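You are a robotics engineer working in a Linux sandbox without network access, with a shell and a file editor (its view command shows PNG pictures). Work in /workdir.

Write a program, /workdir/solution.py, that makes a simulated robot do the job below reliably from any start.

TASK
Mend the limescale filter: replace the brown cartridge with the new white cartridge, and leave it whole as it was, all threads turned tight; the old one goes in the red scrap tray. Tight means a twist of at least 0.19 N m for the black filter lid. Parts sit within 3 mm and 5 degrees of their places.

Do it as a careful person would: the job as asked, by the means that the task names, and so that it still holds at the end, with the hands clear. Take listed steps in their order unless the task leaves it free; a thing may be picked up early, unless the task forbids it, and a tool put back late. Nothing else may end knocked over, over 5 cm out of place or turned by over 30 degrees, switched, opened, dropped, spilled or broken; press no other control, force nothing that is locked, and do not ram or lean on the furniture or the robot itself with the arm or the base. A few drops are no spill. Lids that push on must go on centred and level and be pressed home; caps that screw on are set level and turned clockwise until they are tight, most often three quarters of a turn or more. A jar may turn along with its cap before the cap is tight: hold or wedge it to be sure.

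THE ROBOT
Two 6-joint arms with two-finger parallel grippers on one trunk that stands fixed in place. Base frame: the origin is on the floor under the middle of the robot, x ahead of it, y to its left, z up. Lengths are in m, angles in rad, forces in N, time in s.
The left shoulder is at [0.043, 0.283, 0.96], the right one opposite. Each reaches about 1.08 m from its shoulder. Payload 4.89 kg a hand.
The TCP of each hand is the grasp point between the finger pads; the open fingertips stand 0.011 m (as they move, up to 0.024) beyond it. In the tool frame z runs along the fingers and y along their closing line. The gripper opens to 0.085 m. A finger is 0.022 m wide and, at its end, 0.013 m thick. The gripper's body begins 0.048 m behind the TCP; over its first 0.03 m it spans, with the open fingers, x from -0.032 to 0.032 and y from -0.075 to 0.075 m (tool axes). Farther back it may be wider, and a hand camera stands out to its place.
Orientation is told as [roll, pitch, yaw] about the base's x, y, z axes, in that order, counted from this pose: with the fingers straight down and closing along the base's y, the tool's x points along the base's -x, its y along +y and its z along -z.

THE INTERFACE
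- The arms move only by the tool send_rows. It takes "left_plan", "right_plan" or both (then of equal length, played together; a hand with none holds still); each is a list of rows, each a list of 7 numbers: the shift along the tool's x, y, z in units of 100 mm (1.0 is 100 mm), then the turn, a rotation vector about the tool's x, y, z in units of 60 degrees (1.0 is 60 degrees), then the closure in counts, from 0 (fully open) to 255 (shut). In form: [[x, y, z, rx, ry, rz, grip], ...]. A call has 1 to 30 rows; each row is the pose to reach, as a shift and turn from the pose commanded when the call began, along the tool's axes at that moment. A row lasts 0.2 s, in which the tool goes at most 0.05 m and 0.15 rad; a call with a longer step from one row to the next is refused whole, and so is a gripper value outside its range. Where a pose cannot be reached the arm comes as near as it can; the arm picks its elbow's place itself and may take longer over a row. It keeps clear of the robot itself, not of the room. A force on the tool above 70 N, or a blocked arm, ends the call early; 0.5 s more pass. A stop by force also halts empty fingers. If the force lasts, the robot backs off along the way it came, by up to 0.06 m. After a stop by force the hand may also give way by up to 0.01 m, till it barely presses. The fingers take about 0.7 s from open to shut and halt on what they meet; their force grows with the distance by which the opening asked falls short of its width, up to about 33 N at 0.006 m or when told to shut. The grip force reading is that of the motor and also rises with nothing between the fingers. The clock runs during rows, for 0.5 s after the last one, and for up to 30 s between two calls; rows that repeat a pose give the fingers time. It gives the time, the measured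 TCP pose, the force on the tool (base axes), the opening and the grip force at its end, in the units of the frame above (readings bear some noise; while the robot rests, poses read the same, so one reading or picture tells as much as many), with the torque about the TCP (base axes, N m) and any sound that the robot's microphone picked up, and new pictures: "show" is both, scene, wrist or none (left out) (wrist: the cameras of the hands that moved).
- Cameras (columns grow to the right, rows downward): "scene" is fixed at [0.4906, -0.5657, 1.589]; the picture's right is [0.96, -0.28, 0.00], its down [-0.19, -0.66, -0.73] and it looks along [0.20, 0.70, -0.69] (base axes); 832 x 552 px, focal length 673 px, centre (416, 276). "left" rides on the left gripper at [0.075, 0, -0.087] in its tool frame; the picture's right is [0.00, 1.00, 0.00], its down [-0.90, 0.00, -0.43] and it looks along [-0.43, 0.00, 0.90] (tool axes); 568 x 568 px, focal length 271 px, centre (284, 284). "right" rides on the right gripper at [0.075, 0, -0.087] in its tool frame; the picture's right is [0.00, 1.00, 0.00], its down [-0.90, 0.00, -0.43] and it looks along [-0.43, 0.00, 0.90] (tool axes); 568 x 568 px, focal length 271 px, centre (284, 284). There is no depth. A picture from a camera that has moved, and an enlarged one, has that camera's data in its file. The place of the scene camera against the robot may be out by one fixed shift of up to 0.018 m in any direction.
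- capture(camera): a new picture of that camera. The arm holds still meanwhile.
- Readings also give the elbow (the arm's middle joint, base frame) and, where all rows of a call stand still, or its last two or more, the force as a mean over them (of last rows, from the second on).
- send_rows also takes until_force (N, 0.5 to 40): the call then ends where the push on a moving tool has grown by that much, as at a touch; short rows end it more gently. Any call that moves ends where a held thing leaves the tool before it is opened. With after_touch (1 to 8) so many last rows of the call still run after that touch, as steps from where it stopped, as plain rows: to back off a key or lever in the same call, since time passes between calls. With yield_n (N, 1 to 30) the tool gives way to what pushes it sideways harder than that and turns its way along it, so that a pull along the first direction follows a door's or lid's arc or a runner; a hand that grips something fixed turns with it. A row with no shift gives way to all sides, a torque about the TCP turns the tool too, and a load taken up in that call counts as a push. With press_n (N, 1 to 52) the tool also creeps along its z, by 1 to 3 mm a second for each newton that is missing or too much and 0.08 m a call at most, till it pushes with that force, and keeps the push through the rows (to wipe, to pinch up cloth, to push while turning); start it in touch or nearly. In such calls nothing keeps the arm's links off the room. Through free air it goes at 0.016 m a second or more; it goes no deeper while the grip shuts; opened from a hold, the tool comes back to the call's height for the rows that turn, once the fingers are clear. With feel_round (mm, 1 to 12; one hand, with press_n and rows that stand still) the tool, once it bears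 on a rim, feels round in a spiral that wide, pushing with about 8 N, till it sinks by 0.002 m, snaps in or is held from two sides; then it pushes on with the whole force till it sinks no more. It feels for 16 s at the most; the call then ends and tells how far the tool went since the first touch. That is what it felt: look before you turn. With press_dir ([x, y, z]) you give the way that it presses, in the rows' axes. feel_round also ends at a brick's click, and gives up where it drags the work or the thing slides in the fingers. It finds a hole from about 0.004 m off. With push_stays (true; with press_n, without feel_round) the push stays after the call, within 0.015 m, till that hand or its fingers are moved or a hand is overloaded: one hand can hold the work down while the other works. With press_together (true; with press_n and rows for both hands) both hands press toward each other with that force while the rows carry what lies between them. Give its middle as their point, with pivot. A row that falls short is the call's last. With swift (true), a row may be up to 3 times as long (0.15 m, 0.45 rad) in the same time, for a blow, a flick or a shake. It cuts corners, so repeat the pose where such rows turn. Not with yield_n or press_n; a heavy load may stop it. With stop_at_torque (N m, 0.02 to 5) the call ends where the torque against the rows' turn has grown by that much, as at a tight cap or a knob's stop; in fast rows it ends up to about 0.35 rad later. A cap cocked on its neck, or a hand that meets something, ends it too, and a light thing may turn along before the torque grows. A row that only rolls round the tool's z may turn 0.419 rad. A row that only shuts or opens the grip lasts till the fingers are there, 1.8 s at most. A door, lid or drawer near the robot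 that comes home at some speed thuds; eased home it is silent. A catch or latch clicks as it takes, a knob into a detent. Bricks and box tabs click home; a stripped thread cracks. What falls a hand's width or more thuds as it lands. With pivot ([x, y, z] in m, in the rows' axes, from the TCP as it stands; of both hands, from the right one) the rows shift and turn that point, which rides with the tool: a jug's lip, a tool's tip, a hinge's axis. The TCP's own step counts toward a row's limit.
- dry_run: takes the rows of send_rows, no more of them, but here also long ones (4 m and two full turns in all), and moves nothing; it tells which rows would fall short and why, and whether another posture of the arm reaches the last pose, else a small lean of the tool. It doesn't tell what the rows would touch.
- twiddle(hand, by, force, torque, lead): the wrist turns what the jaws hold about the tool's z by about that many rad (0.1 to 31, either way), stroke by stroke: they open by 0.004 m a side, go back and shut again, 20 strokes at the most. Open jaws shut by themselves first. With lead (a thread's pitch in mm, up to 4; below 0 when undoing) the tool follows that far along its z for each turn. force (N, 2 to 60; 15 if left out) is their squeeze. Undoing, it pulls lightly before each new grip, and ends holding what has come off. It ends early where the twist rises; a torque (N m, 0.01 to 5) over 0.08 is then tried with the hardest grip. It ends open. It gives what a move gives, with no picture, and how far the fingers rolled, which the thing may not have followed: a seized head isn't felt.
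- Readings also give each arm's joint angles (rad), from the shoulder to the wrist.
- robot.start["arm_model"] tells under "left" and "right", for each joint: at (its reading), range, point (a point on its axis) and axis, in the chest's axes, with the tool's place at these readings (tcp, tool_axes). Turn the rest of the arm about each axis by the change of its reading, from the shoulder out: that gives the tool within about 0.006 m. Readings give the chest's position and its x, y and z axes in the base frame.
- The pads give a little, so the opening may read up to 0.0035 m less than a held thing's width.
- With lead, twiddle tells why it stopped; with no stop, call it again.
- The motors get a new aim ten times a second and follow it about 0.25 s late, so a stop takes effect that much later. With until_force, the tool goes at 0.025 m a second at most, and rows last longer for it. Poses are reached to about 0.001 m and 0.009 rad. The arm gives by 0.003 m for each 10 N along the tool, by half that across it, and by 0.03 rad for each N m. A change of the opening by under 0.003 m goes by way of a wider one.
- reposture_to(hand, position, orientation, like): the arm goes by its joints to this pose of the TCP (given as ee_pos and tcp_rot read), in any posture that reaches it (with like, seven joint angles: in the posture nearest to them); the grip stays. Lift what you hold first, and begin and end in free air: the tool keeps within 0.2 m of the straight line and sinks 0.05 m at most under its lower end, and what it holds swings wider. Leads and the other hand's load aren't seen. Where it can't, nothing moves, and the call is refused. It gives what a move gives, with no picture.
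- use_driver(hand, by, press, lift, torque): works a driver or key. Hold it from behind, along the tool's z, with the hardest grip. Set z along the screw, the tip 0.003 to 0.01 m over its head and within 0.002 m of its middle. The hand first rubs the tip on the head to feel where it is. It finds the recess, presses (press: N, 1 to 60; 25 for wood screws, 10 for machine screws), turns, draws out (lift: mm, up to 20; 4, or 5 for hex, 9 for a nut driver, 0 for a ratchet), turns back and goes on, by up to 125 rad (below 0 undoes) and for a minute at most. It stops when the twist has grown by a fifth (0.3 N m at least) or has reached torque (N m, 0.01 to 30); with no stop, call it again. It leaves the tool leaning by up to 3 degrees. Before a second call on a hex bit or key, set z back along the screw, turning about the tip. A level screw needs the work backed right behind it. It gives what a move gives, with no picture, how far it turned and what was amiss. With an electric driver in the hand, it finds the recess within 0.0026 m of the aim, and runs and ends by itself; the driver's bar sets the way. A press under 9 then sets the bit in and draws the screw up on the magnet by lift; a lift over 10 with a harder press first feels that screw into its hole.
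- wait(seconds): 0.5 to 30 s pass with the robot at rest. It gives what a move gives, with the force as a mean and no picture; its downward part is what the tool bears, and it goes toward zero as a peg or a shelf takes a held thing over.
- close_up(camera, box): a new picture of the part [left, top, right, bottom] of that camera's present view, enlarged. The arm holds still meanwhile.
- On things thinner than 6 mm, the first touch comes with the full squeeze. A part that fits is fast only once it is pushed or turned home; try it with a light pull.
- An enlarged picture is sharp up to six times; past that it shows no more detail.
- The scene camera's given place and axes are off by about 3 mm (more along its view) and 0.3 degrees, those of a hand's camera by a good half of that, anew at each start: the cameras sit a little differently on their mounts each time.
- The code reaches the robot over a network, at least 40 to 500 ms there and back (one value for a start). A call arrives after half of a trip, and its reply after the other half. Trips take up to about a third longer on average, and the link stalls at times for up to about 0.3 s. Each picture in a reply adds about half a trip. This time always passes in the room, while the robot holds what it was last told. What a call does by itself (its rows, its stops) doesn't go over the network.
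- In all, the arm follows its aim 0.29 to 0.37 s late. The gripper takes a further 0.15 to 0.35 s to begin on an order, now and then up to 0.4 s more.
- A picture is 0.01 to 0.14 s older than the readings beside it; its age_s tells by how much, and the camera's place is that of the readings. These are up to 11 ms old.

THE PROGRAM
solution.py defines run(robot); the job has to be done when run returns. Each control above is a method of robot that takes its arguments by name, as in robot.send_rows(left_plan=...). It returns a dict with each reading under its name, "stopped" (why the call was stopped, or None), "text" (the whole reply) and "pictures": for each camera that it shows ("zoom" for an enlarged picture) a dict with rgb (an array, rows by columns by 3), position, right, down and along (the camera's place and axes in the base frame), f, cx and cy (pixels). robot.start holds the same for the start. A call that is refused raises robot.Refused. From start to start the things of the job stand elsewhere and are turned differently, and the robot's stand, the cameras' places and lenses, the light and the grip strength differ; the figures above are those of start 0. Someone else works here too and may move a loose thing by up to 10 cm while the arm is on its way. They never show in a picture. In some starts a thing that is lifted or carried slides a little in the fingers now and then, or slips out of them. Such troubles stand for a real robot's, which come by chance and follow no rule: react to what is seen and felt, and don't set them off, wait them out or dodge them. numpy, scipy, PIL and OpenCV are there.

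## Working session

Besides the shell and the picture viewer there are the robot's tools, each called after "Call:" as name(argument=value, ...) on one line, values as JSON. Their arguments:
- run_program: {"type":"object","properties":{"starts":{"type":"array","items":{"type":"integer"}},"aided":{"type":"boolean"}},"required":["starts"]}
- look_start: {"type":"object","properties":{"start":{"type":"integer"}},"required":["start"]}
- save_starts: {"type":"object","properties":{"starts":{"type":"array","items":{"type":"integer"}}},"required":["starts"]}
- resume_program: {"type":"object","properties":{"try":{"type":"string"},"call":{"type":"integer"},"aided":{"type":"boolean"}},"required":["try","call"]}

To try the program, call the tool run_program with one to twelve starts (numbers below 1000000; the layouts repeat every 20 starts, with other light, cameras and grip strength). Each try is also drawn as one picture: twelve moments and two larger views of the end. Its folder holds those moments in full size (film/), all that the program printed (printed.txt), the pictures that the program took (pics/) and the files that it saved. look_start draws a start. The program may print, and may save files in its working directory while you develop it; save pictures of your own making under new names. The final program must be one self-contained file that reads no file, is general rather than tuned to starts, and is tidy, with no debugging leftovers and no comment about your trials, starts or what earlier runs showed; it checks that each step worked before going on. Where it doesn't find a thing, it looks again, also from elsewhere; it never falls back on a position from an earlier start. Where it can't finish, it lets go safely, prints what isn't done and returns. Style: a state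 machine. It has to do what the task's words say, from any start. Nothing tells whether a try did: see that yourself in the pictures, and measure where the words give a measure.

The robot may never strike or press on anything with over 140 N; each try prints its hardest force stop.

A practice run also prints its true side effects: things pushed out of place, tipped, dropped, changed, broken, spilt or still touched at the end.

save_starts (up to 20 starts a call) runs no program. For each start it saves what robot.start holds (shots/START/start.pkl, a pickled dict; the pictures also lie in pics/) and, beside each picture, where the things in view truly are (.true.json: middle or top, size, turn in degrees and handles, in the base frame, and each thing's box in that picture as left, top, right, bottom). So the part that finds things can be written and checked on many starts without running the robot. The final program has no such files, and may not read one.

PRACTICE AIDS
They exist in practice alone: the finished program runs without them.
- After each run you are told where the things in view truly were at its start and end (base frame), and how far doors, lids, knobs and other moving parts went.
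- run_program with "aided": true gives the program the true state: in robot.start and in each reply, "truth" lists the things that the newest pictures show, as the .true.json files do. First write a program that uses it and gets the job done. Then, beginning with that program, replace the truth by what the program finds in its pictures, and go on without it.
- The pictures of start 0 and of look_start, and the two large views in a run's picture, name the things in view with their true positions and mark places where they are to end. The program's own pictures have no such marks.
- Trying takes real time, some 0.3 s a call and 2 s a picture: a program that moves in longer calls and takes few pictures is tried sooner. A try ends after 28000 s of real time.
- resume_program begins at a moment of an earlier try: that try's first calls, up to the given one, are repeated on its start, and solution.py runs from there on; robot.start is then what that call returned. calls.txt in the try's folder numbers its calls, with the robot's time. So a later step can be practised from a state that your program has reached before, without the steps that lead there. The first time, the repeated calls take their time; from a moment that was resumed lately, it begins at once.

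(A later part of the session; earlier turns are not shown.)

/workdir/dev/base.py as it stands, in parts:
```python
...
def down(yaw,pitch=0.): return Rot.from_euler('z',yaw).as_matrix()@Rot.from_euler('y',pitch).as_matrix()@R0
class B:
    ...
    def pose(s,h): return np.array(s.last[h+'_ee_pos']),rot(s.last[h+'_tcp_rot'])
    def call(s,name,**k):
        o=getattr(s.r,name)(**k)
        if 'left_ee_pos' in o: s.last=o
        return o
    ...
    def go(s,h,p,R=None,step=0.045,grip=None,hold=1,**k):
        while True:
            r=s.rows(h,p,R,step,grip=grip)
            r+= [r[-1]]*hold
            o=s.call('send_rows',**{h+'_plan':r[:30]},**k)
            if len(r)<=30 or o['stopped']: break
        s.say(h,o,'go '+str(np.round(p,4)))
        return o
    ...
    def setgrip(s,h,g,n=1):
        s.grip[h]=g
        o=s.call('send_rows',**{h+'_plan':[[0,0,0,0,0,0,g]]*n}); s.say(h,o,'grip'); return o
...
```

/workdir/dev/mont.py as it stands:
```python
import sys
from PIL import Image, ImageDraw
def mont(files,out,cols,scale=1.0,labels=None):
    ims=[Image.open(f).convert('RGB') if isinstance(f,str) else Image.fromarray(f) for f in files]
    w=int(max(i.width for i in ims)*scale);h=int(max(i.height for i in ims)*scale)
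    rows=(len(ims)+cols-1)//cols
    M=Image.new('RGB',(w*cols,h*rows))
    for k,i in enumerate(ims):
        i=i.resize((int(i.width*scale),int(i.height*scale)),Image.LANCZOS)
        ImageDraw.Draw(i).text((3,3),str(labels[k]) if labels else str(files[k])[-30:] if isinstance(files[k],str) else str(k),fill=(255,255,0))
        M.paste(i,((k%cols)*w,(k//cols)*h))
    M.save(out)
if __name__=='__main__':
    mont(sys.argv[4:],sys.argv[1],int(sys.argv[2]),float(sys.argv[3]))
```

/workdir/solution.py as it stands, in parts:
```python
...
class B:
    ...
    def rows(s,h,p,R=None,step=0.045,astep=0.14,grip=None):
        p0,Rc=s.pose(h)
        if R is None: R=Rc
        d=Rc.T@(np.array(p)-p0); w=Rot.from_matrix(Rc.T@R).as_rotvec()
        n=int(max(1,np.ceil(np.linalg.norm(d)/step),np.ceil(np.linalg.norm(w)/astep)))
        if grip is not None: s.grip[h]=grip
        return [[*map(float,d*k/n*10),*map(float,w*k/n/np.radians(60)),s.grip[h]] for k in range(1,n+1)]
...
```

View /workdir/view/a.png

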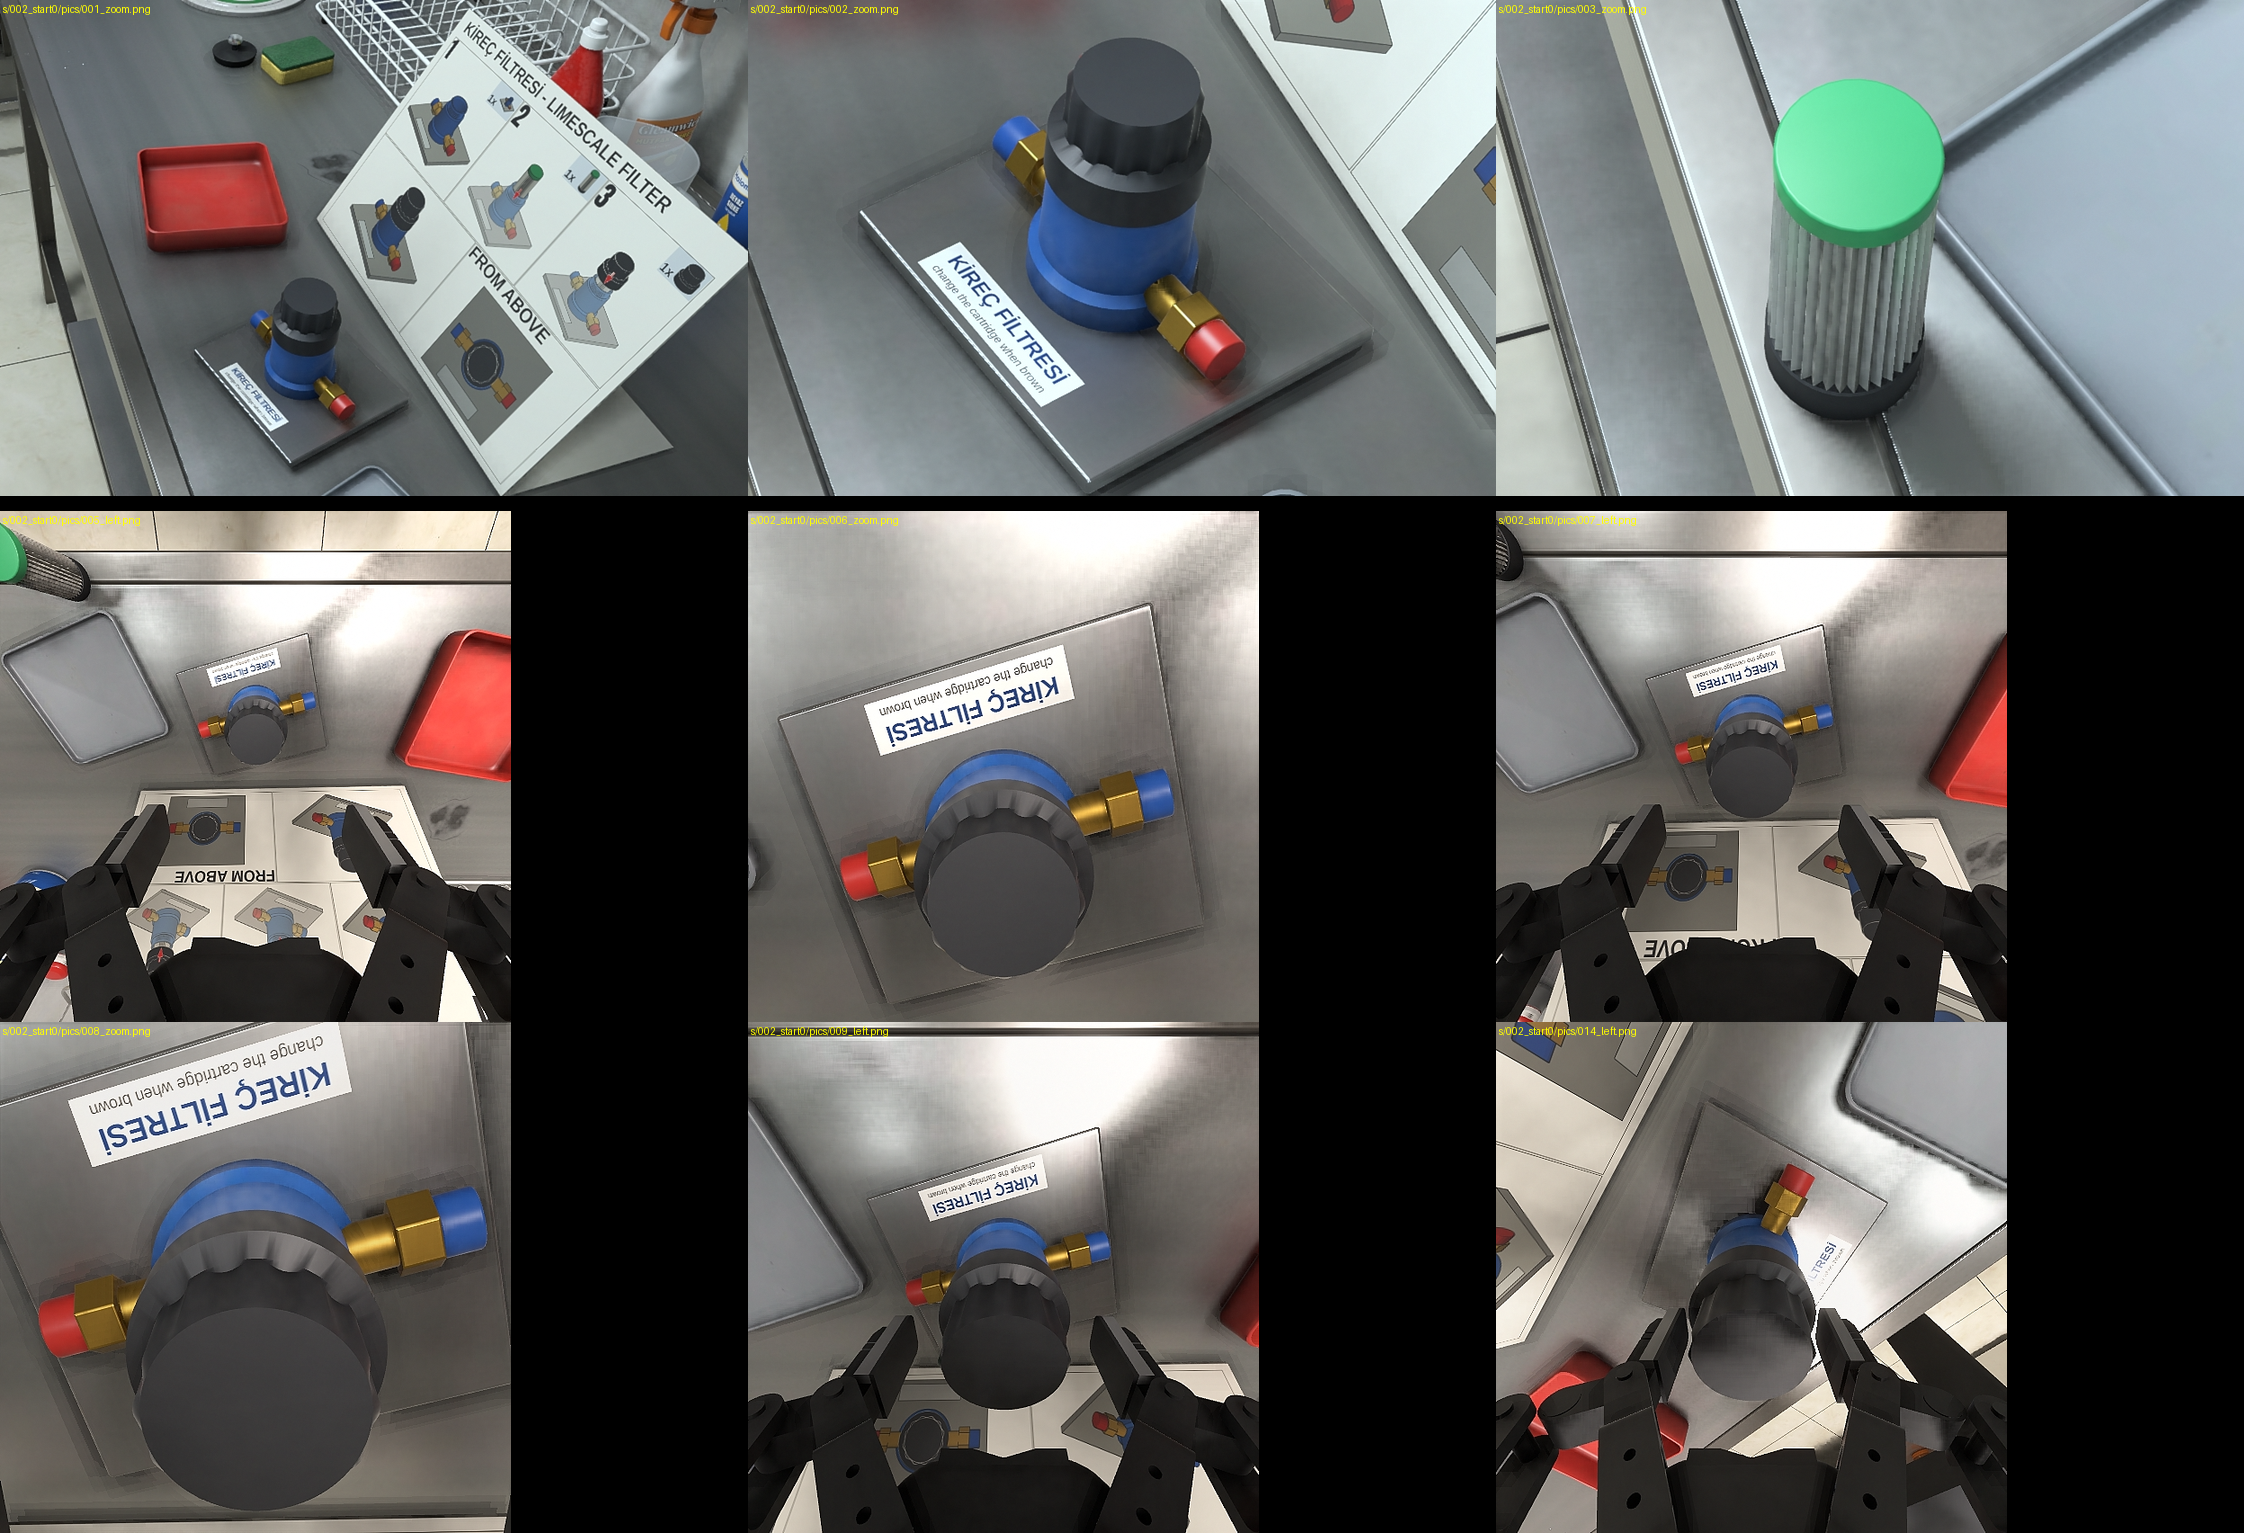

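```bash
cd /workdir; cat > dev/e2.py <<'E'
def tr(o):
    for t in o['truth']:
        if any(k in t['name'] for k in ('cartridge','housing','lid')): print('   ',t)
def run(robot):
    b=B(robot)
    b.go('right',[0.35,-0.55,1.15],down(0))
    o=b.call('twiddle',hand='left',by=-12.,force=30,lead=-3.)
    print(o['text'])
    tr(robot.capture(camera='scene'))
    p,R=b.pose('left')
    b.grip['left']=255
    o=b.go('left',p+[0,0,0.06],R,show='both',until_force=6)
    tr(o)
    if o['stopped']: return
    robot.close_up(camera='scene',box=[430,230,590,420])
    o=b.go('left',[0.70,0.14,1.02],R,show='both')
    o=b.go('left',[0.60,0.35,1.05],R,show='both')
    robot.close_up(camera='scene',box=[430,270,590,420])
    lid=[0.782,0]
    o=b.go('right',[0.6,-0.3,1.1],down(0))
    o=b.go('right',[lid[0],lid[1],1.02],down(0),show='both')
    tr(o)
    robot.close_up(camera='right',box=[214,180,354,320])
    o=b.go('right',[lid[0],lid[1],0.948],down(0),show='both')
    o=b.setgrip('right',255)
    p,R=b.pose('right')
    o=b.go('right',p+[0,0,0.10],R,show='both',until_force=6)
    tr(o)
    o=b.go('right',p+[-0.05,-0.07,0.10],R,show='both')
    robot.close_up(camera='scene',box=[430,270,590,420])
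    robot.close_up(camera='right',box=[280,200,440,360])
E
cat dev/base.py dev/e2.py > solution.py
```

```text
(no output)
```

Call:
resume_program(try="002_start0", call=11, aided=true)

```text
start 0: the program ran to its end; ended at 148 s after 17 calls; force stops 0; side effects: filter old is still touched; filter lid is still touched; picture: runs/003_start0/film.png
truly, at the start (base frame, m): limescale filter housing middle [0.782, 0.0, 0.887], turned -74.0 degrees; white cartridge middle [0.634, -0.209, 0.887], turned -177.0 degrees; black filter lid middle [0.782, 0.0, 0.942], turned -74.0 degrees; filter scrap top [0.781, 0.301, 0.844], turned -100.0 degrees; red scrap tray middle [0.781, 0.301, 0.857], turned -100.0 degrees
truly, at the end (base frame, m): limescale filter housing middle [0.755, -0.03, 0.887], turned -69.0 degrees; white cartridge middle [0.634, -0.209, 0.887], turned -177.0 degrees; black filter lid middle [0.598, 0.349, 1.029], turned 58.0 degrees; brown cartridge middle [0.755, -0.037, 0.96], turned -69.0 degrees; filter scrap top [0.781, 0.301, 0.844], turned -100.0 degrees; small grey tray middle [0.762, -0.22, 0.846], turned -71.0 degrees; limescale filter leaflet middle [1.001, 0.028, 0.973], turned -89.0 degrees; red scrap tray middle [0.781, 0.301, 0.857], turned -100.0 degrees
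1, -0.03, -0.03] w 0.0851 0.0 q [-0.026, 0.108, 0.0, 1.564, 1.674, 1.571, -0.026] stop None
go [0.782 0.    1.02 ] | t 140.3 [0.783, -0.0016, 1.016] [0.0, 0.0, 0.0] F [0.4, -0.1, 0.8] M [0.0, 0.03, 0.0] w 0.0851 0.0 q [0.363, 0.904, 0.0, 0.576, 1.48, 1.571, 0.363] stop None
    {'name': 'limescale filter housing', 'centre': [0.782, 0.0, 0.887], 'size': [0.17, 0.15, 0.095], 'yaw': -74.0, 'tilt': 0, 'foot_top_z': [0.84, 0.935]}
    {'name': 'white cartridge', 'centre': [0.634, -0.209, 0.887], 'size': [0.041, 0.041, 0.095], 'yaw': -177.0, 'tilt': 0, 'foot_top_z': [0.84, 0.935]}
    {'name': 'black filter lid', 'centre': [0.6, 0.349, 1.029], 'size': [0.066, 0.066, 0.05], 'yaw': 58.0, 'tilt': 1, 'foot_top_z': [1.003, 1.055]}
    {'name': 'brown cartridge', 'centre': [0.782, 0.0, 0.912], 'size': [0.041, 0.041, 0.095], 'yaw': -74.0, 'tilt': 0, 'foot_top_z': [0.865, 0.96]}
go [0.782 0.    0.948] | t 142.2 [0.7812, 0.0013, 0.9506] [0.0, -0.002, 0.0] F [-0.3, -0.3, 0.2] M [0.02, -0.02, 0.03] w 0.0851 0.1 q [0.368, 0.901, 0.0, 0.749, 1.653, 1.571, 0.368] stop None
grip | t 144.8 [0.7813, -0.0, 0.9507] [-0.001, 0.0, 0.004] F [-1.7, -2.7, 0.9] M [-0.48, 0.12, 0.09] w 0.0516 32.6 q [0.367, 0.902, 0.0, 0.749, 1.649, 1.573, 0.363] stop None
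go [0.7813 0.     1.0507] | t 146.0 [0.7812, -0.0, 0.9507] [-0.003, 0.0, 0.005] F [-1.5, -2.7, 0.2] M [-0.24, 0.06, 0.2] w 0.0516 33.0 q [0.367, 0.902, 0.0, 0.747, 1.648, 1.573, 0.361] stop stopped in row 1 (right hand): the force on the tool changed by as much as was asked; the commanded pose now lies on the row's line, as far along as the tool got
    {'name': 'limescale filter housing', 'centre': [0.782, 0.0, 0.887], 'size': [0.17, 0.15, 0.095], 'yaw': -74.0, 'tilt': 0, 'foot_top_z': [0.84, 0.935]}
    {'name': 'white cartridge', 'centre': [0.634, -0.209, 0.887], 'size': [0.041, 0.041, 0.095], 'yaw': -177.0, 'tilt': 0, 'foot_top_z': [0.84, 0.935]}
    {'name': 'black filter lid', 'centre': [0.6, 0.349, 1.029], 'size': [0.066, 0.066, 0.05], 'yaw': 58.0, 'tilt': 1, 'foot_top_z': [1.003, 1.055]}
    {'name': 'brown cartridge', 'centre': [0.782, 0.0, 0.912], 'size': [0.041, 0.041, 0.095], 'yaw': -74.0, 'tilt': 0, 'foot_top_z': [0.865, 0.96]}
go [ 0.7313 -0.07    1.0507] | t 147.6 [0.7543, -0.0361, 1.0303] [-0.005, -0.018, 0.0] F [-5.1, -3.1, 35.9] M [-0.6, 0.3, 0.15] w 0.0191 32.1 q [0.34, 0.747, 0.0, 0.827, 1.588, 1.583, 0.339] stop stopped in row 4 (right hand): the held thing left the tool; the commanded pose is now the measured one
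```

```bash
cd /workdir; R=$(ls -d runs/* | tail -1); echo $R; cut -c1-400 $R/printed.txt | grep -v -E '^(right_|chest)'; ls $R/pics/*.png
```

```text
runs/003_start0
go [ 0.35 -0.55  1.15] | t 77.8 [0.3505, -0.5505, 1.1516] [0.002, -0.002, 0.0] F [0.1, 0.0, 0.6] M [-0.02, -0.03, 0.0] w 0.0851 0.1 q [-0.859, -0.487, 0.0, 1.909, 1.422, 1.569, -0.859] stop None
time_s: 126.0
left_ee_pos: [0.7824, -0.0006, 0.9731]
left_tcp_rot: [-0.003, -0.007, 2.287]
left_ft_force: [0.1, 0.5, -0.5]
left_moment: [-0.02, 0.04, -0.01]
left_grip_width: 0.0537
left_gripper_force: 32.4
left_joint angles: [0.368, 0.906, 0.0, 0.681, 1.581, 1.578, 2.655]
left_elbow: [0.3707, 0.2928, 1.2253]
fingers rolled: -9.425
strokes: 4
stopped: it has come off its thread and is still held
    {'name': 'limescale filter housing', 'centre': [0.782, 0.0, 0.887], 'size': [0.17, 0.15, 0.095], 'yaw': -74.0, 'tilt': 0, 'foot_top_z': [0.84, 0.935]}
    {'name': 'white cartridge', 'centre': [0.634, -0.209, 0.887], 'size': [0.041, 0.041, 0.095], 'yaw': -177.0, 'tilt': 0, 'foot_top_z': [0.84, 0.935]}
    {'name': 'black filter lid', 'centre': [0.782, 0.0, 0.955], 'size': [0.066, 0.066, 0.05], 'yaw': 58.0, 'tilt': 1, 'foot_top_z': [0.929, 0.981]}
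go [ 7.8240e-01 -6.0000e-04  1.0331e+00] | t 129.8 [0.782, 0.0005, 1.0339] [-0.003, -0.007, 2.287] F [-0.2, -0.5, 0.0] M [-0.01, -0.03, -0.02] w 0.0537 32.6 q [0.367, 0.922, 0.0, 0.499, 1.414, 1.578, 2.655] stop None
    {'name': 'limescale filter housing', 'centre': [0.782, 0.0, 0.887], 'size': [0.17, 0.15, 0.095], 'yaw': -74.0, 'tilt': 0, 'foot_top_z': [0.84, 0.935]}
    {'name': 'white cartridge', 'centre': [0.634, -0.209, 0.887], 'size': [0.041, 0.041, 0.095], 'yaw': -177.0, 'tilt': 0, 'foot_top_z': [0.84, 0.935]}
    {'name': 'black filter lid', 'centre': [0.782, 0.001, 1.016], 'size': [0.066, 0.066, 0.05], 'yaw': 58.0, 'tilt': 1, 'foot_top_z': [0.99, 1.042]}
    {'name': 'brown cartridge', 'centre': [0.782, 0.0, 0.912], 'size': [0.041, 0.041, 0.095], 'yaw': -74.0, 'tilt': 0, 'foot_top_z': [0.865, 0.96]}
go [0.7  0.14 1.02] | t 132.0 [0.6973, 0.1399, 1.0225] [-0.003, -0.007, 2.287] F [0.3, 0.5, -0.4] M [0.04, 0.01, 0.02] w 0.0537 32.7 q [0.223, 0.487, 0.0, 1.267, 1.749, 1.578, 2.51] stop None
go [0.6  0.35 1.05] | t 134.4 [0.6003, 0.3482, 1.0469] [-0.003, -0.007, 2.287] F [-0.6, -0.3, -0.2] M [0.01, 0.0, 0.02] w 0.0537 32.8 q [-0.112, 0.113, 0.0, 1.696, 1.81, 1.58, 2.175] stop None
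go [ 0.6 -0.3  1.1] | t 137.5 [0.5998, -0.3001, 1.1002] [0.0, 0.0, 0.0] F [-0.2, -0.1, 0.7] M [0.01, -0.03, -0.03] w 0.0851 0.0 q [-0.026, 0.108, 0.0, 1.564, 1.674, 1.571, -0.026] stop None
go [0.782 0.    1.02 ] | t 140.3 [0.783, -0.0016, 1.016] [0.0, 0.0, 0.0] F [0.4, -0.1, 0.8] M [0.0, 0.03, 0.0] w 0.0851 0.0 q [0.363, 0.904, 0.0, 0.576, 1.48, 1.571, 0.363] stop None
    {'name': 'limescale filter housing', 'centre': [0.782, 0.0, 0.887], 'size': [0.17, 0.15, 0.095], 'yaw': -74.0, 'tilt': 0, 'foot_top_z': [0.84, 0.935]}
    {'name': 'white cartridge', 'centre': [0.634, -0.209, 0.887], 'size': [0.041, 0.041, 0.095], 'yaw': -177.0, 'tilt': 0, 'foot_top_z': [0.84, 0.935]}
    {'name': 'black filter lid', 'centre': [0.6, 0.349, 1.029], 'size': [0.066, 0.066, 0.05], 'yaw': 58.0, 'tilt': 1, 'foot_top_z': [1.003, 1.055]}
    {'name': 'brown cartridge', 'centre': [0.782, 0.0, 0.912], 'size': [0.041, 0.041, 0.095], 'yaw': -74.0, 'tilt': 0, 'foot_top_z': [0.865, 0.96]}
go [0.782 0.    0.948] | t 142.2 [0.7812, 0.0013, 0.9506] [0.0, -0.002, 0.0] F [-0.3, -0.3, 0.2] M [0.02, -0.02, 0.03] w 0.0851 0.1 q [0.368, 0.901, 0.0, 0.749, 1.653, 1.571, 0.368] stop None
grip | t 144.8 [0.7813, -0.0, 0.9507] [-0.001, 0.0, 0.004] F [-1.7, -2.7, 0.9] M [-0.48, 0.12, 0.09] w 0.0516 32.6 q [0.367, 0.902, 0.0, 0.749, 1.649, 1.573, 0.363] stop None
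go [0.7813 0.     1.0507] | t 146.0 [0.7812, -0.0, 0.9507] [-0.003, 0.0, 0.005] F [-1.5, -2.7, 0.2] M [-0.24, 0.06, 0.2] w 0.0516 33.0 q [0.367, 0.902, 0.0, 0.747, 1.648, 1.573, 0.361] stop stopped in row 1 (right hand): the force on the tool changed by as much as was asked; the commanded pose now lies on the row's line, as far along as the tool got
    {'name': 'limescale filter housing', 'centre': [0.782, 0.0, 0.887], 'size': [0.17, 0.15, 0.095], 'yaw': -74.0, 'tilt': 0, 'foot_top_z': [0.84, 0.935]}
    {'name': 'white cartridge', 'centre': [0.634, -0.209, 0.887], 'size': [0.041, 0.041, 0.095], 'yaw': -177.0, 'tilt': 0, 'foot_top_z': [0.84, 0.935]}
    {'name': 'black filter lid', 'centre': [0.6, 0.349, 1.029], 'size': [0.066, 0.066, 0.05], 'yaw': 58.0, 'tilt': 1, 'foot_top_z': [1.003, 1.055]}
    {'name': 'brown cartridge', 'centre': [0.782, 0.0, 0.912], 'size': [0.041, 0.041, 0.095], 'yaw': -74.0, 'tilt': 0, 'foot_top_z': [0.865, 0.96]}
go [ 0.7313 -0.07    1.0507] | t 147.6 [0.7543, -0.0361, 1.0303] [-0.005, -0.018, 0.0] F [-5.1, -3.1, 35.9] M [-0.6, 0.3, 0.15] w 0.0191 32.1 q [0.34, 0.747, 0.0, 0.827, 1.588, 1.583, 0.339] stop stopped in row 4 (right hand): the held thing left the tool; the commanded pose is now the measured one
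runs/003_start0/pics/019_scene.png
runs/003_start0/pics/020_left.png
runs/003_start0/pics/020_scene.png
runs/003_start0/pics/021_zoom.png
runs/003_start0/pics/022_left.png
runs/003_start0/pics/022_scene.png
runs/003_start0/pics/023_left.png
runs/003_start0/pics/023_scene.png
runs/003_start0/pics/024_zoom.png
runs/003_start0/pics/026_right.png
runs/003_start0/pics/026_scene.png
runs/003_start0/pics/027_zoom.png
runs/003_start0/pics/028_right.png
runs/003_start0/pics/028_scene.png
runs/003_start0/pics/030_right.png
runs/003_start0/pics/030_scene.png
runs/003_start0/pics/031_right.png
runs/003_start0/pics/031_scene.png
runs/003_start0/pics/032_zoom.png
runs/003_start0/pics/033_zoom.png
```

```bash
cd /workdir; P=runs/003_start0/pics; python3 dev/mont.py view/a.png 3 0.8 $P/021_zoom.png $P/024_zoom.png $P/027_zoom.png $P/020_left.png $P/026_right.png $P/030_right.png  
```

```text
(no output)
```

View /workdir/view/a.png

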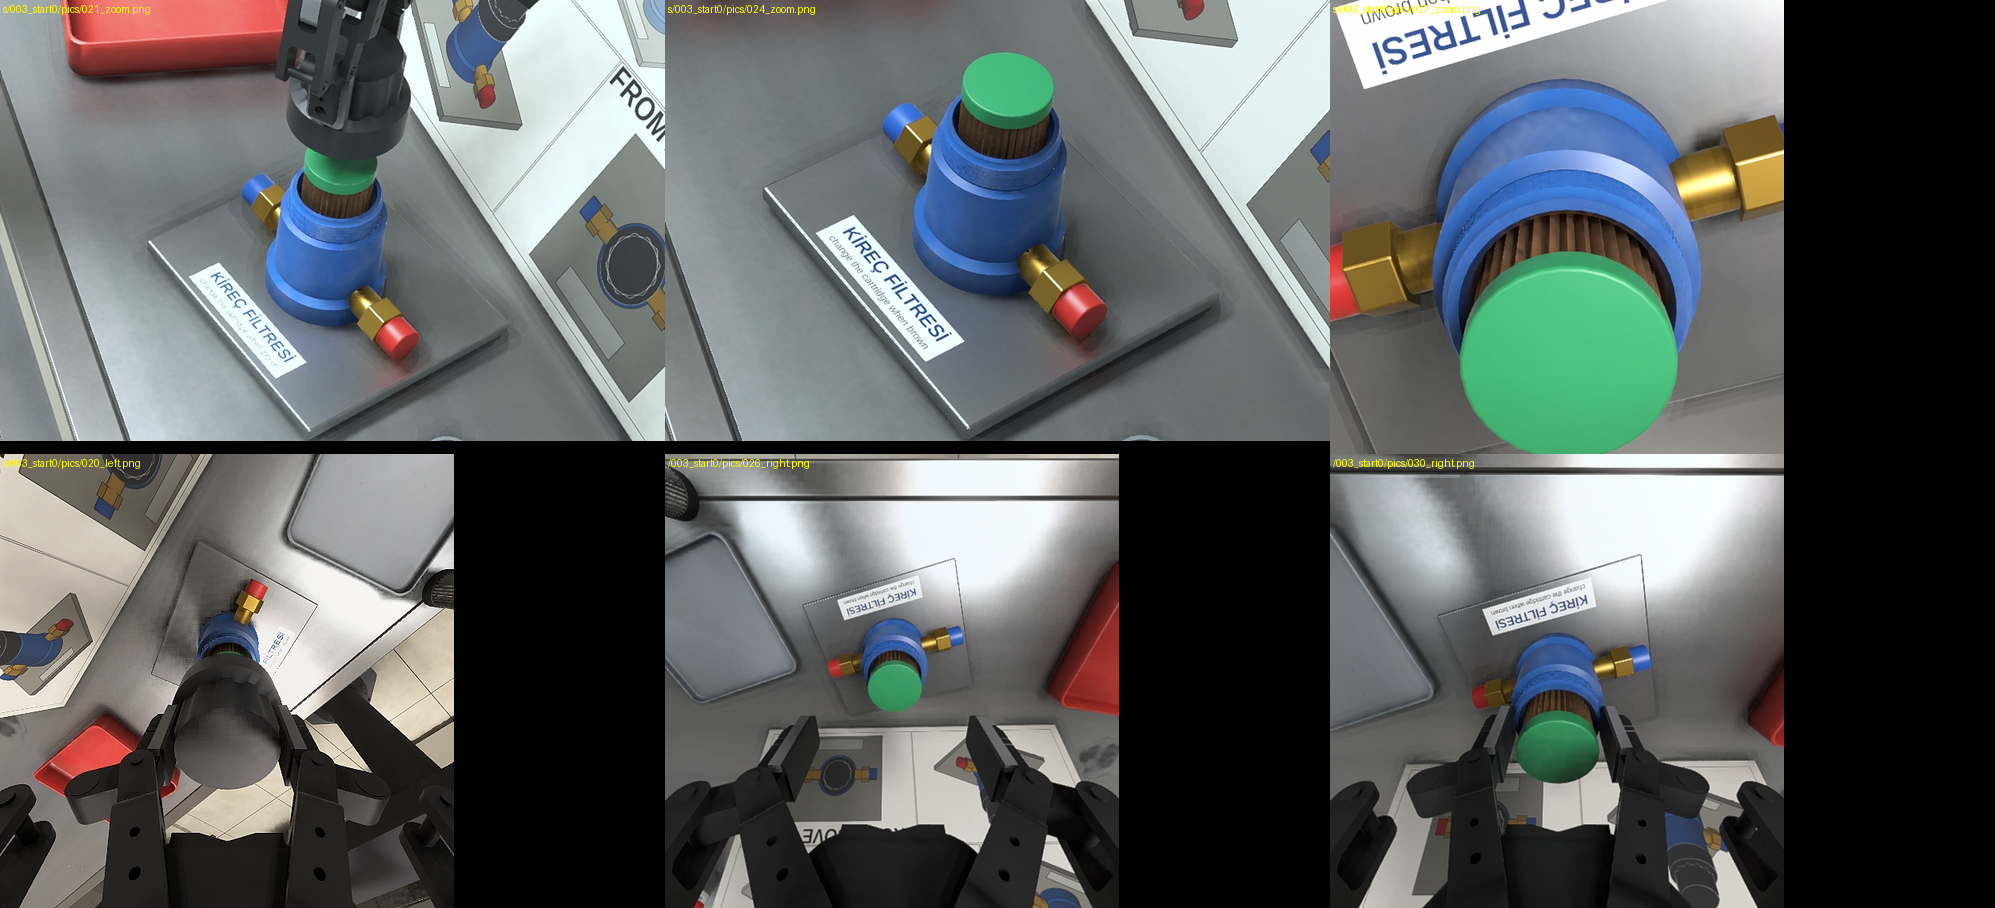

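```bash
cd /workdir; cat > dev/base.py <<'E'
import numpy as np, cv2, time, pickle
from scipy.spatial.transform import Rotation as Rot
R0=np.diag([-1.,1.,-1.])
def rot(rpy): return Rot.from_euler('xyz',rpy).as_matrix()@R0
def tool(yaw,lean=0.): return Rot.from_euler('z',yaw).as_matrix()@Rot.from_euler('y',-lean).as_matrix()@R0
SH={'left':np.array([0.06,0.42]),'right':np.array([0.06,-0.42])}
def radial(h,p):
    d=np.asarray(p[:2])-SH[h]; return np.arctan2(d[1],d[0])+(1 if h=='left' else -1)*np.arcsin(0.134/np.hypot(*d))
def ease(L):
    n=int(np.ceil(L))
    while True:
        n=max(n,1)
        w=np.minimum(1,np.minimum(np.arange(1,n+1)/2.,np.arange(n,0,-1)/3.))
        if w.sum()>=L: return np.cumsum(w)/w.sum()
        n+=1
class B:
    def __init__(s,robot):
        s.r=robot; s.last=robot.start; s.grip={'left':0,'right':0}; s.cmd={}; s.t0=time.time()
        for h in SH: s.sync(h)
    def pose(s,h): return np.array(s.last[h+'_ee_pos']),rot(s.last[h+'_tcp_rot'])
    def sync(s,h): s.cmd[h]=s.pose(h)
    def call(s,name,**k):
        o=getattr(s.r,name)(**k)
        if 'left_ee_pos' in o: s.last=o
        return o
    def send(s,h,rows,tag,**k):
        o=s.call('send_rows',**{h+'_plan':[[float(x) for x in r[:6]]+[s.grip[h]] for r in rows]},**k)
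        p,R=s.cmd[h]; r=np.array(rows[-1][:6])
        s.cmd[h]=(p+R@r[:3]/10,R@Rot.from_rotvec(r[3:]*np.pi/3).as_matrix())
        if o['stopped'] or 'press_n' in k or 'yield_n' in k: s.sync(h)
        s.say(h,o,tag)
        return o
    def go(s,h,p,R=None,step=0.045,hold=1,**k):
        p0,Rc=s.cmd[h]
        if R is None: R=Rc
        d=Rc.T@(np.array(p)-p0); w=Rot.from_matrix(Rc.T@R).as_rotvec()
        f=list(ease(max(np.linalg.norm(d)/step,np.linalg.norm(w)/0.145)))+[1]*hold
        if len(f)>30:
            s.go(h,(p0+p)/2,Rc@Rot.from_rotvec(w/2).as_matrix(),step,0); return s.go(h,p,R,step,hold,**k)
        return s.send(h,[[*(d*a*10),*(w*a*3/np.pi)] for a in f],'go '+str(np.round(p,4).tolist()),**k)
    def roll(s,h,a,dz=0.,step=0.41,hold=0,**k):
        f=list(ease(abs(a)/step))+[1]*hold
        return s.send(h,[[0,0,dz*x*10,0,0,a*x*3/np.pi] for x in f],'roll %.2f'%a,**k)
    def say(s,h,o,t):
        print(h[0],t,'| t',o['time_s'],'rt %.0f'%(time.time()-s.t0),o[h+'_ee_pos'],o[h+'_tcp_rot'],'F',o.get(h+'_mean force',o[h+'_ft_force']),'M',o[h+'_moment'],'w',o[h+'_grip_width'],o[h+'_gripper_force'],'q4,7',o[h+'_joint angles'][3::3],'stop',o['stopped'])
        for l in o['text'].split('\n'):
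            if not l.startswith(('left','right','chest','time_s','stopped')): print('     >',l)
    def setgrip(s,h,g,n=1,**k):
        s.grip[h]=g
        return s.send(h,[[0]*6]*n,'grip %d'%g,**k)
def counts(w): return int(round(255*(1-w/0.085)))
def truth(o,name):
    return [x for x in o['truth'] if x['name']==name]
def tr(o):
    print('     T',[(t['name'].split()[-1 if 'cartr' not in t['name'] else 0],t['centre'],t['yaw'],t['tilt']) for t in o.get('truth',[]) if any(k in t['name'] for k in ('cartridge','housing','lid')) and 'centre' in t])
E
cat > dev/e3.py <<'E'
def run(robot):
    b=B(robot)
    H=np.array(truth(robot.start,'black filter lid')[0]['centre'][:2]); W=np.array(truth(robot.start,'white cartridge')[0]['centre'])
    T=np.array(truth(robot.start,'red scrap tray')[0]['centre'])
    h='right'; psi=radial(h,H)
    b.go('left',[0.5,0.42,1.15],tool(0))
    b.go(h,[*H,1.02],tool(psi))
    b.roll(h,2.62)
    z=0.962
    b.go(h,[*H,z],tool(psi-2.62),show='wrist')
    for k in range(6):
        b.setgrip(h,255)
        try: o=b.roll(h,-5.236,dz=-0.0025,hold=2,show='wrist')
        except robot.Refused as e:
            print('refused',e); o=b.roll(h,-5.236,hold=2,show='wrist')
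        tr(o); z+=0.0025
        if k>=2:
            p,R=b.cmd[h]
            o=b.go(h,p+[0,0,0.005],R,step=0.002,hold=3,show='wrist'); tr(o)
            if o['right_mean force'][2]>-3: break
            b.go(h,p,R)
        b.setgrip(h,counts(0.072))
        b.roll(h,5.236)
    p,R=b.cmd[h]
    b.go(h,[*H,1.02],R,until_force=8)
    b.roll(h,2.62,show='wrist')
    S=np.array([0.74,-0.40])
    b.go(h,[*S,1.02],tool(radial(h,S)))
    b.go(h,[*S,0.90]); o=b.go(h,[*S,0.87],step=0.004,until_force=4,show='wrist'); tr(o)
    b.setgrip(h,0); o=b.go(h,[*S,1.0],show='both'); tr(o)
    b.go(h,[0.6,-0.4,1.1],tool(0))
    h='left'; R=tool(radial(h,H),0.35)
    b.go(h,[*H,1.03],R,show='wrist')
    b.go(h,[*H,0.963],R,show='wrist')
    b.setgrip(h,255,show='wrist')
    o=b.go(h,[*H,1.05],R,step=0.02,show='wrist'); tr(o)
    b.go(h,[*T[:2],1.05],tool(radial(h,T),0.35),show='wrist')
    b.go(h,[*T[:2],0.96]); o=b.go(h,[*T[:2],0.93],step=0.004,until_force=4,show='wrist'); tr(o)
    b.setgrip(h,0); o=b.go(h,[*T[:2],1.05],show='both'); tr(o)
    b.go('left',[0.5,0.42,1.15],tool(0))
    h='right'
    o=b.go(h,[*H,1.02],tool(radial(h,H)),show='wrist'); tr(o)
    robot.close_up(camera='right',box=[214,180,354,320])
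    R=tool(radial(h,W),0.0)
    o=b.go(h,[*W[:2],1.02],R,show='wrist'); tr(o)
    b.go(h,[*W[:2],W[2]+0.0475+0.003],R,show='wrist')
    b.setgrip(h,255,show='wrist')
    o=b.go(h,[*W[:2],1.045],R,step=0.02,show='wrist'); tr(o)
    o=b.go(h,[*H,1.045],tool(radial(h,H)),show='wrist'); tr(o)
    o=b.go(h,[*H,0.95],step=0.005,until_force=5,show='wrist'); tr(o)
    b.setgrip(h,0); o=b.go(h,[*H,1.02],show='wrist'); tr(o)
    o=b.go(h,[*S,1.0],tool(radial(h,S)),show='wrist'); tr(o)
    L=truth(o,'black filter lid')[0]['centre']
    b.go(h,[*L[:2],L[2]+0.022]); o=b.setgrip(h,255,show='wrist'); tr(o)
    b.go(h,[*L[:2],1.02]); o=b.go(h,[*H,1.02],tool(psi),show='wrist'); tr(o)
    b.roll(h,-2.62)
    o=b.go(h,[*H,0.95],step=0.005,until_force=5,show='wrist'); tr(o)
    for k in range(6):
        if k<3:
            o=b.roll(h,5.236,dz=0.0025,hold=2,stop_at_torque=0.15,show='wrist'); tr(o)
        else:
            o=b.roll(h,5.236,dz=0.0025,step=0.2,hold=0,stop_at_torque=0.15,show='wrist'); tr(o)
        if o['stopped']: break
        b.setgrip(h,counts(0.072)); b.roll(h,-5.236); b.setgrip(h,255)
    for k in range(10):
        o=b.roll(h,0.03,hold=2,show='wrist' if k%3==0 else 'none'); tr(o)
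    b.setgrip(h,0); o=b.go(h,[*H,1.02],show='both'); tr(o)
E
cat dev/base.py dev/e3.py > solution.py
```

```text
(no output)
```

Call:
run_program(starts=[0], aided=true)

```text
start 0: the program ran to its end; ended at 205 s after 81 calls; force stops 0; side effects: none; picture: runs/004_start0/film.png
truly, at the start (base frame, m): limescale filter housing middle [0.782, 0.0, 0.887], turned -74.0 degrees; white cartridge middle [0.634, -0.209, 0.887], turned -177.0 degrees; black filter lid middle [0.782, 0.0, 0.942], turned -74.0 degrees; filter scrap top [0.781, 0.301, 0.844], turned -100.0 degrees; red scrap tray middle [0.781, 0.301, 0.857], turned -100.0 degrees
truly, at the end (base frame, m): limescale filter housing middle [0.782, 0.0, 0.887], turned -74.0 degrees; black filter lid middle [0.782, 0.0, 0.942], turned 45.0 degrees; brown cartridge middle [0.78, 0.301, 0.891], turned -49.0 degrees; filter scrap top [0.781, 0.301, 0.844], turned -100.0 degrees; limescale filter leaflet middle [1.001, 0.028, 0.973], turned -89.0 degrees; small grey tray middle [0.762, -0.22, 0.846], turned -71.0 degrees; red scrap tray middle [0.781, 0.301, 0.857], turned -100.0 degrees
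4.2 rt 354 [0.7827, -0.0002, 0.9616] [0.004, 0.0, -0.039] F [-0.08, -0.67, 0.13] M [0.03, -0.01, 0.32] w 0.0536 32.9 q4,7 [0.719, 0.403] stop None
     T [('housing', [0.782, 0.0, 0.887], -74.0, 0), ('white', [0.781, 0.0, 0.912], -164.0, 0), ('lid', [0.782, 0.0, 0.942], 52.0, 0), ('brown', [0.78, 0.301, 0.891], -49.0, 0)]
r roll 0.03 | t 195.7 rt 357 [0.7827, -0.0002, 0.9616] [0.002, 0.0, -0.073] F [-1.48, -1.99, 0.05] M [0.03, 0.0, 0.36] w 0.0536 32.7 q4,7 [0.719, 0.438] stop None
     T [('housing', [0.782, 0.0, 0.887], -74.0, 0), ('white', [0.781, 0.0, 0.912], -164.0, 0), ('lid', [0.782, 0.0, 0.942], 50.0, 0), ('brown', [0.78, 0.301, 0.891], -49.0, 0)]
r roll 0.03 | t 197.1 rt 361 [0.7826, -0.0002, 0.9616] [0.003, 0.0, -0.099] F [2.68, -0.57, 0.45] M [-0.01, -0.01, 0.34] w 0.0536 33.1 q4,7 [0.721, 0.464] stop None
     T [('housing', [0.782, 0.0, 0.887], -74.0, 0), ('white', [0.781, 0.0, 0.912], -164.0, 0), ('lid', [0.782, 0.0, 0.942], 49.0, 0), ('brown', [0.78, 0.301, 0.891], -49.0, 0)]
r roll 0.03 | t 198.6 rt 364 [0.7826, -0.0003, 0.9616] [0.004, 0.0, -0.133] F [0.02, -0.33, 0.17] M [0.01, -0.02, 0.34] w 0.0536 32.2 q4,7 [0.721, 0.497] stop None
     T [('housing', [0.782, 0.0, 0.887], -74.0, 0), ('white', [0.781, 0.0, 0.912], -164.0, 0), ('lid', [0.782, 0.0, 0.942], 47.0, 0), ('brown', [0.78, 0.301, 0.891], -49.0, 0)]
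r roll 0.03 | t 200.0 rt 367 [0.7826, -0.0003, 0.9616] [0.004, 0.0, -0.157] F [3.33, -0.26, 0.23] M [0.02, 0.0, 0.35] w 0.0536 32.6 q4,7 [0.723, 0.522] stop None
     T [('housing', [0.782, 0.0, 0.887], -74.0, 0), ('white', [0.781, 0.0, 0.912], -164.0, 0), ('lid', [0.782, 0.0, 0.942], 45.0, 0), ('brown', [0.78, 0.301, 0.891], -49.0, 0)]
r roll 0.03 | t 201.4 rt 372 [0.7824, -0.0002, 0.9616] [0.002, -0.002, -0.175] F [2.95, -0.18, 0.08] M [-0.05, -0.02, 0.87] w 0.0536 32.5 q4,7 [0.726, 0.539] stop None
     T [('housing', [0.782, 0.0, 0.887], -74.0, 0), ('white', [0.781, 0.0, 0.912], -164.0, 0), ('lid', [0.782, 0.0, 0.942], 45.0, 0), ('brown', [0.78, 0.301, 0.891], -49.0, 0)]
r grip 0 | t 203.2 rt 375 [0.7814, 0.0002, 0.9617] [0.003, -0.002, -0.201] F [1.09, -0.21, -0.28] M [0.04, 0.03, -0.03] w 0.0847 0.0 q4,7 [0.73, 0.567] stop None
r go [0.782, 0.0, 1.02] | t 204.8 rt 380 [0.7818, 0.001, 1.0199] [0.003, -0.002, -0.201] F [0.3, -1.3, -0.2] M [0.04, 0.0, -0.02] w 0.0847 0.0 q4,7 [0.567, 0.567] stop None
     T [('housing', [0.782, 0.0, 0.887], -74.0, 0), ('lid', [0.782, 0.0, 0.942], 45.0, 0), ('brown', [0.78, 0.301, 0.891], -49.0, 0)]
```

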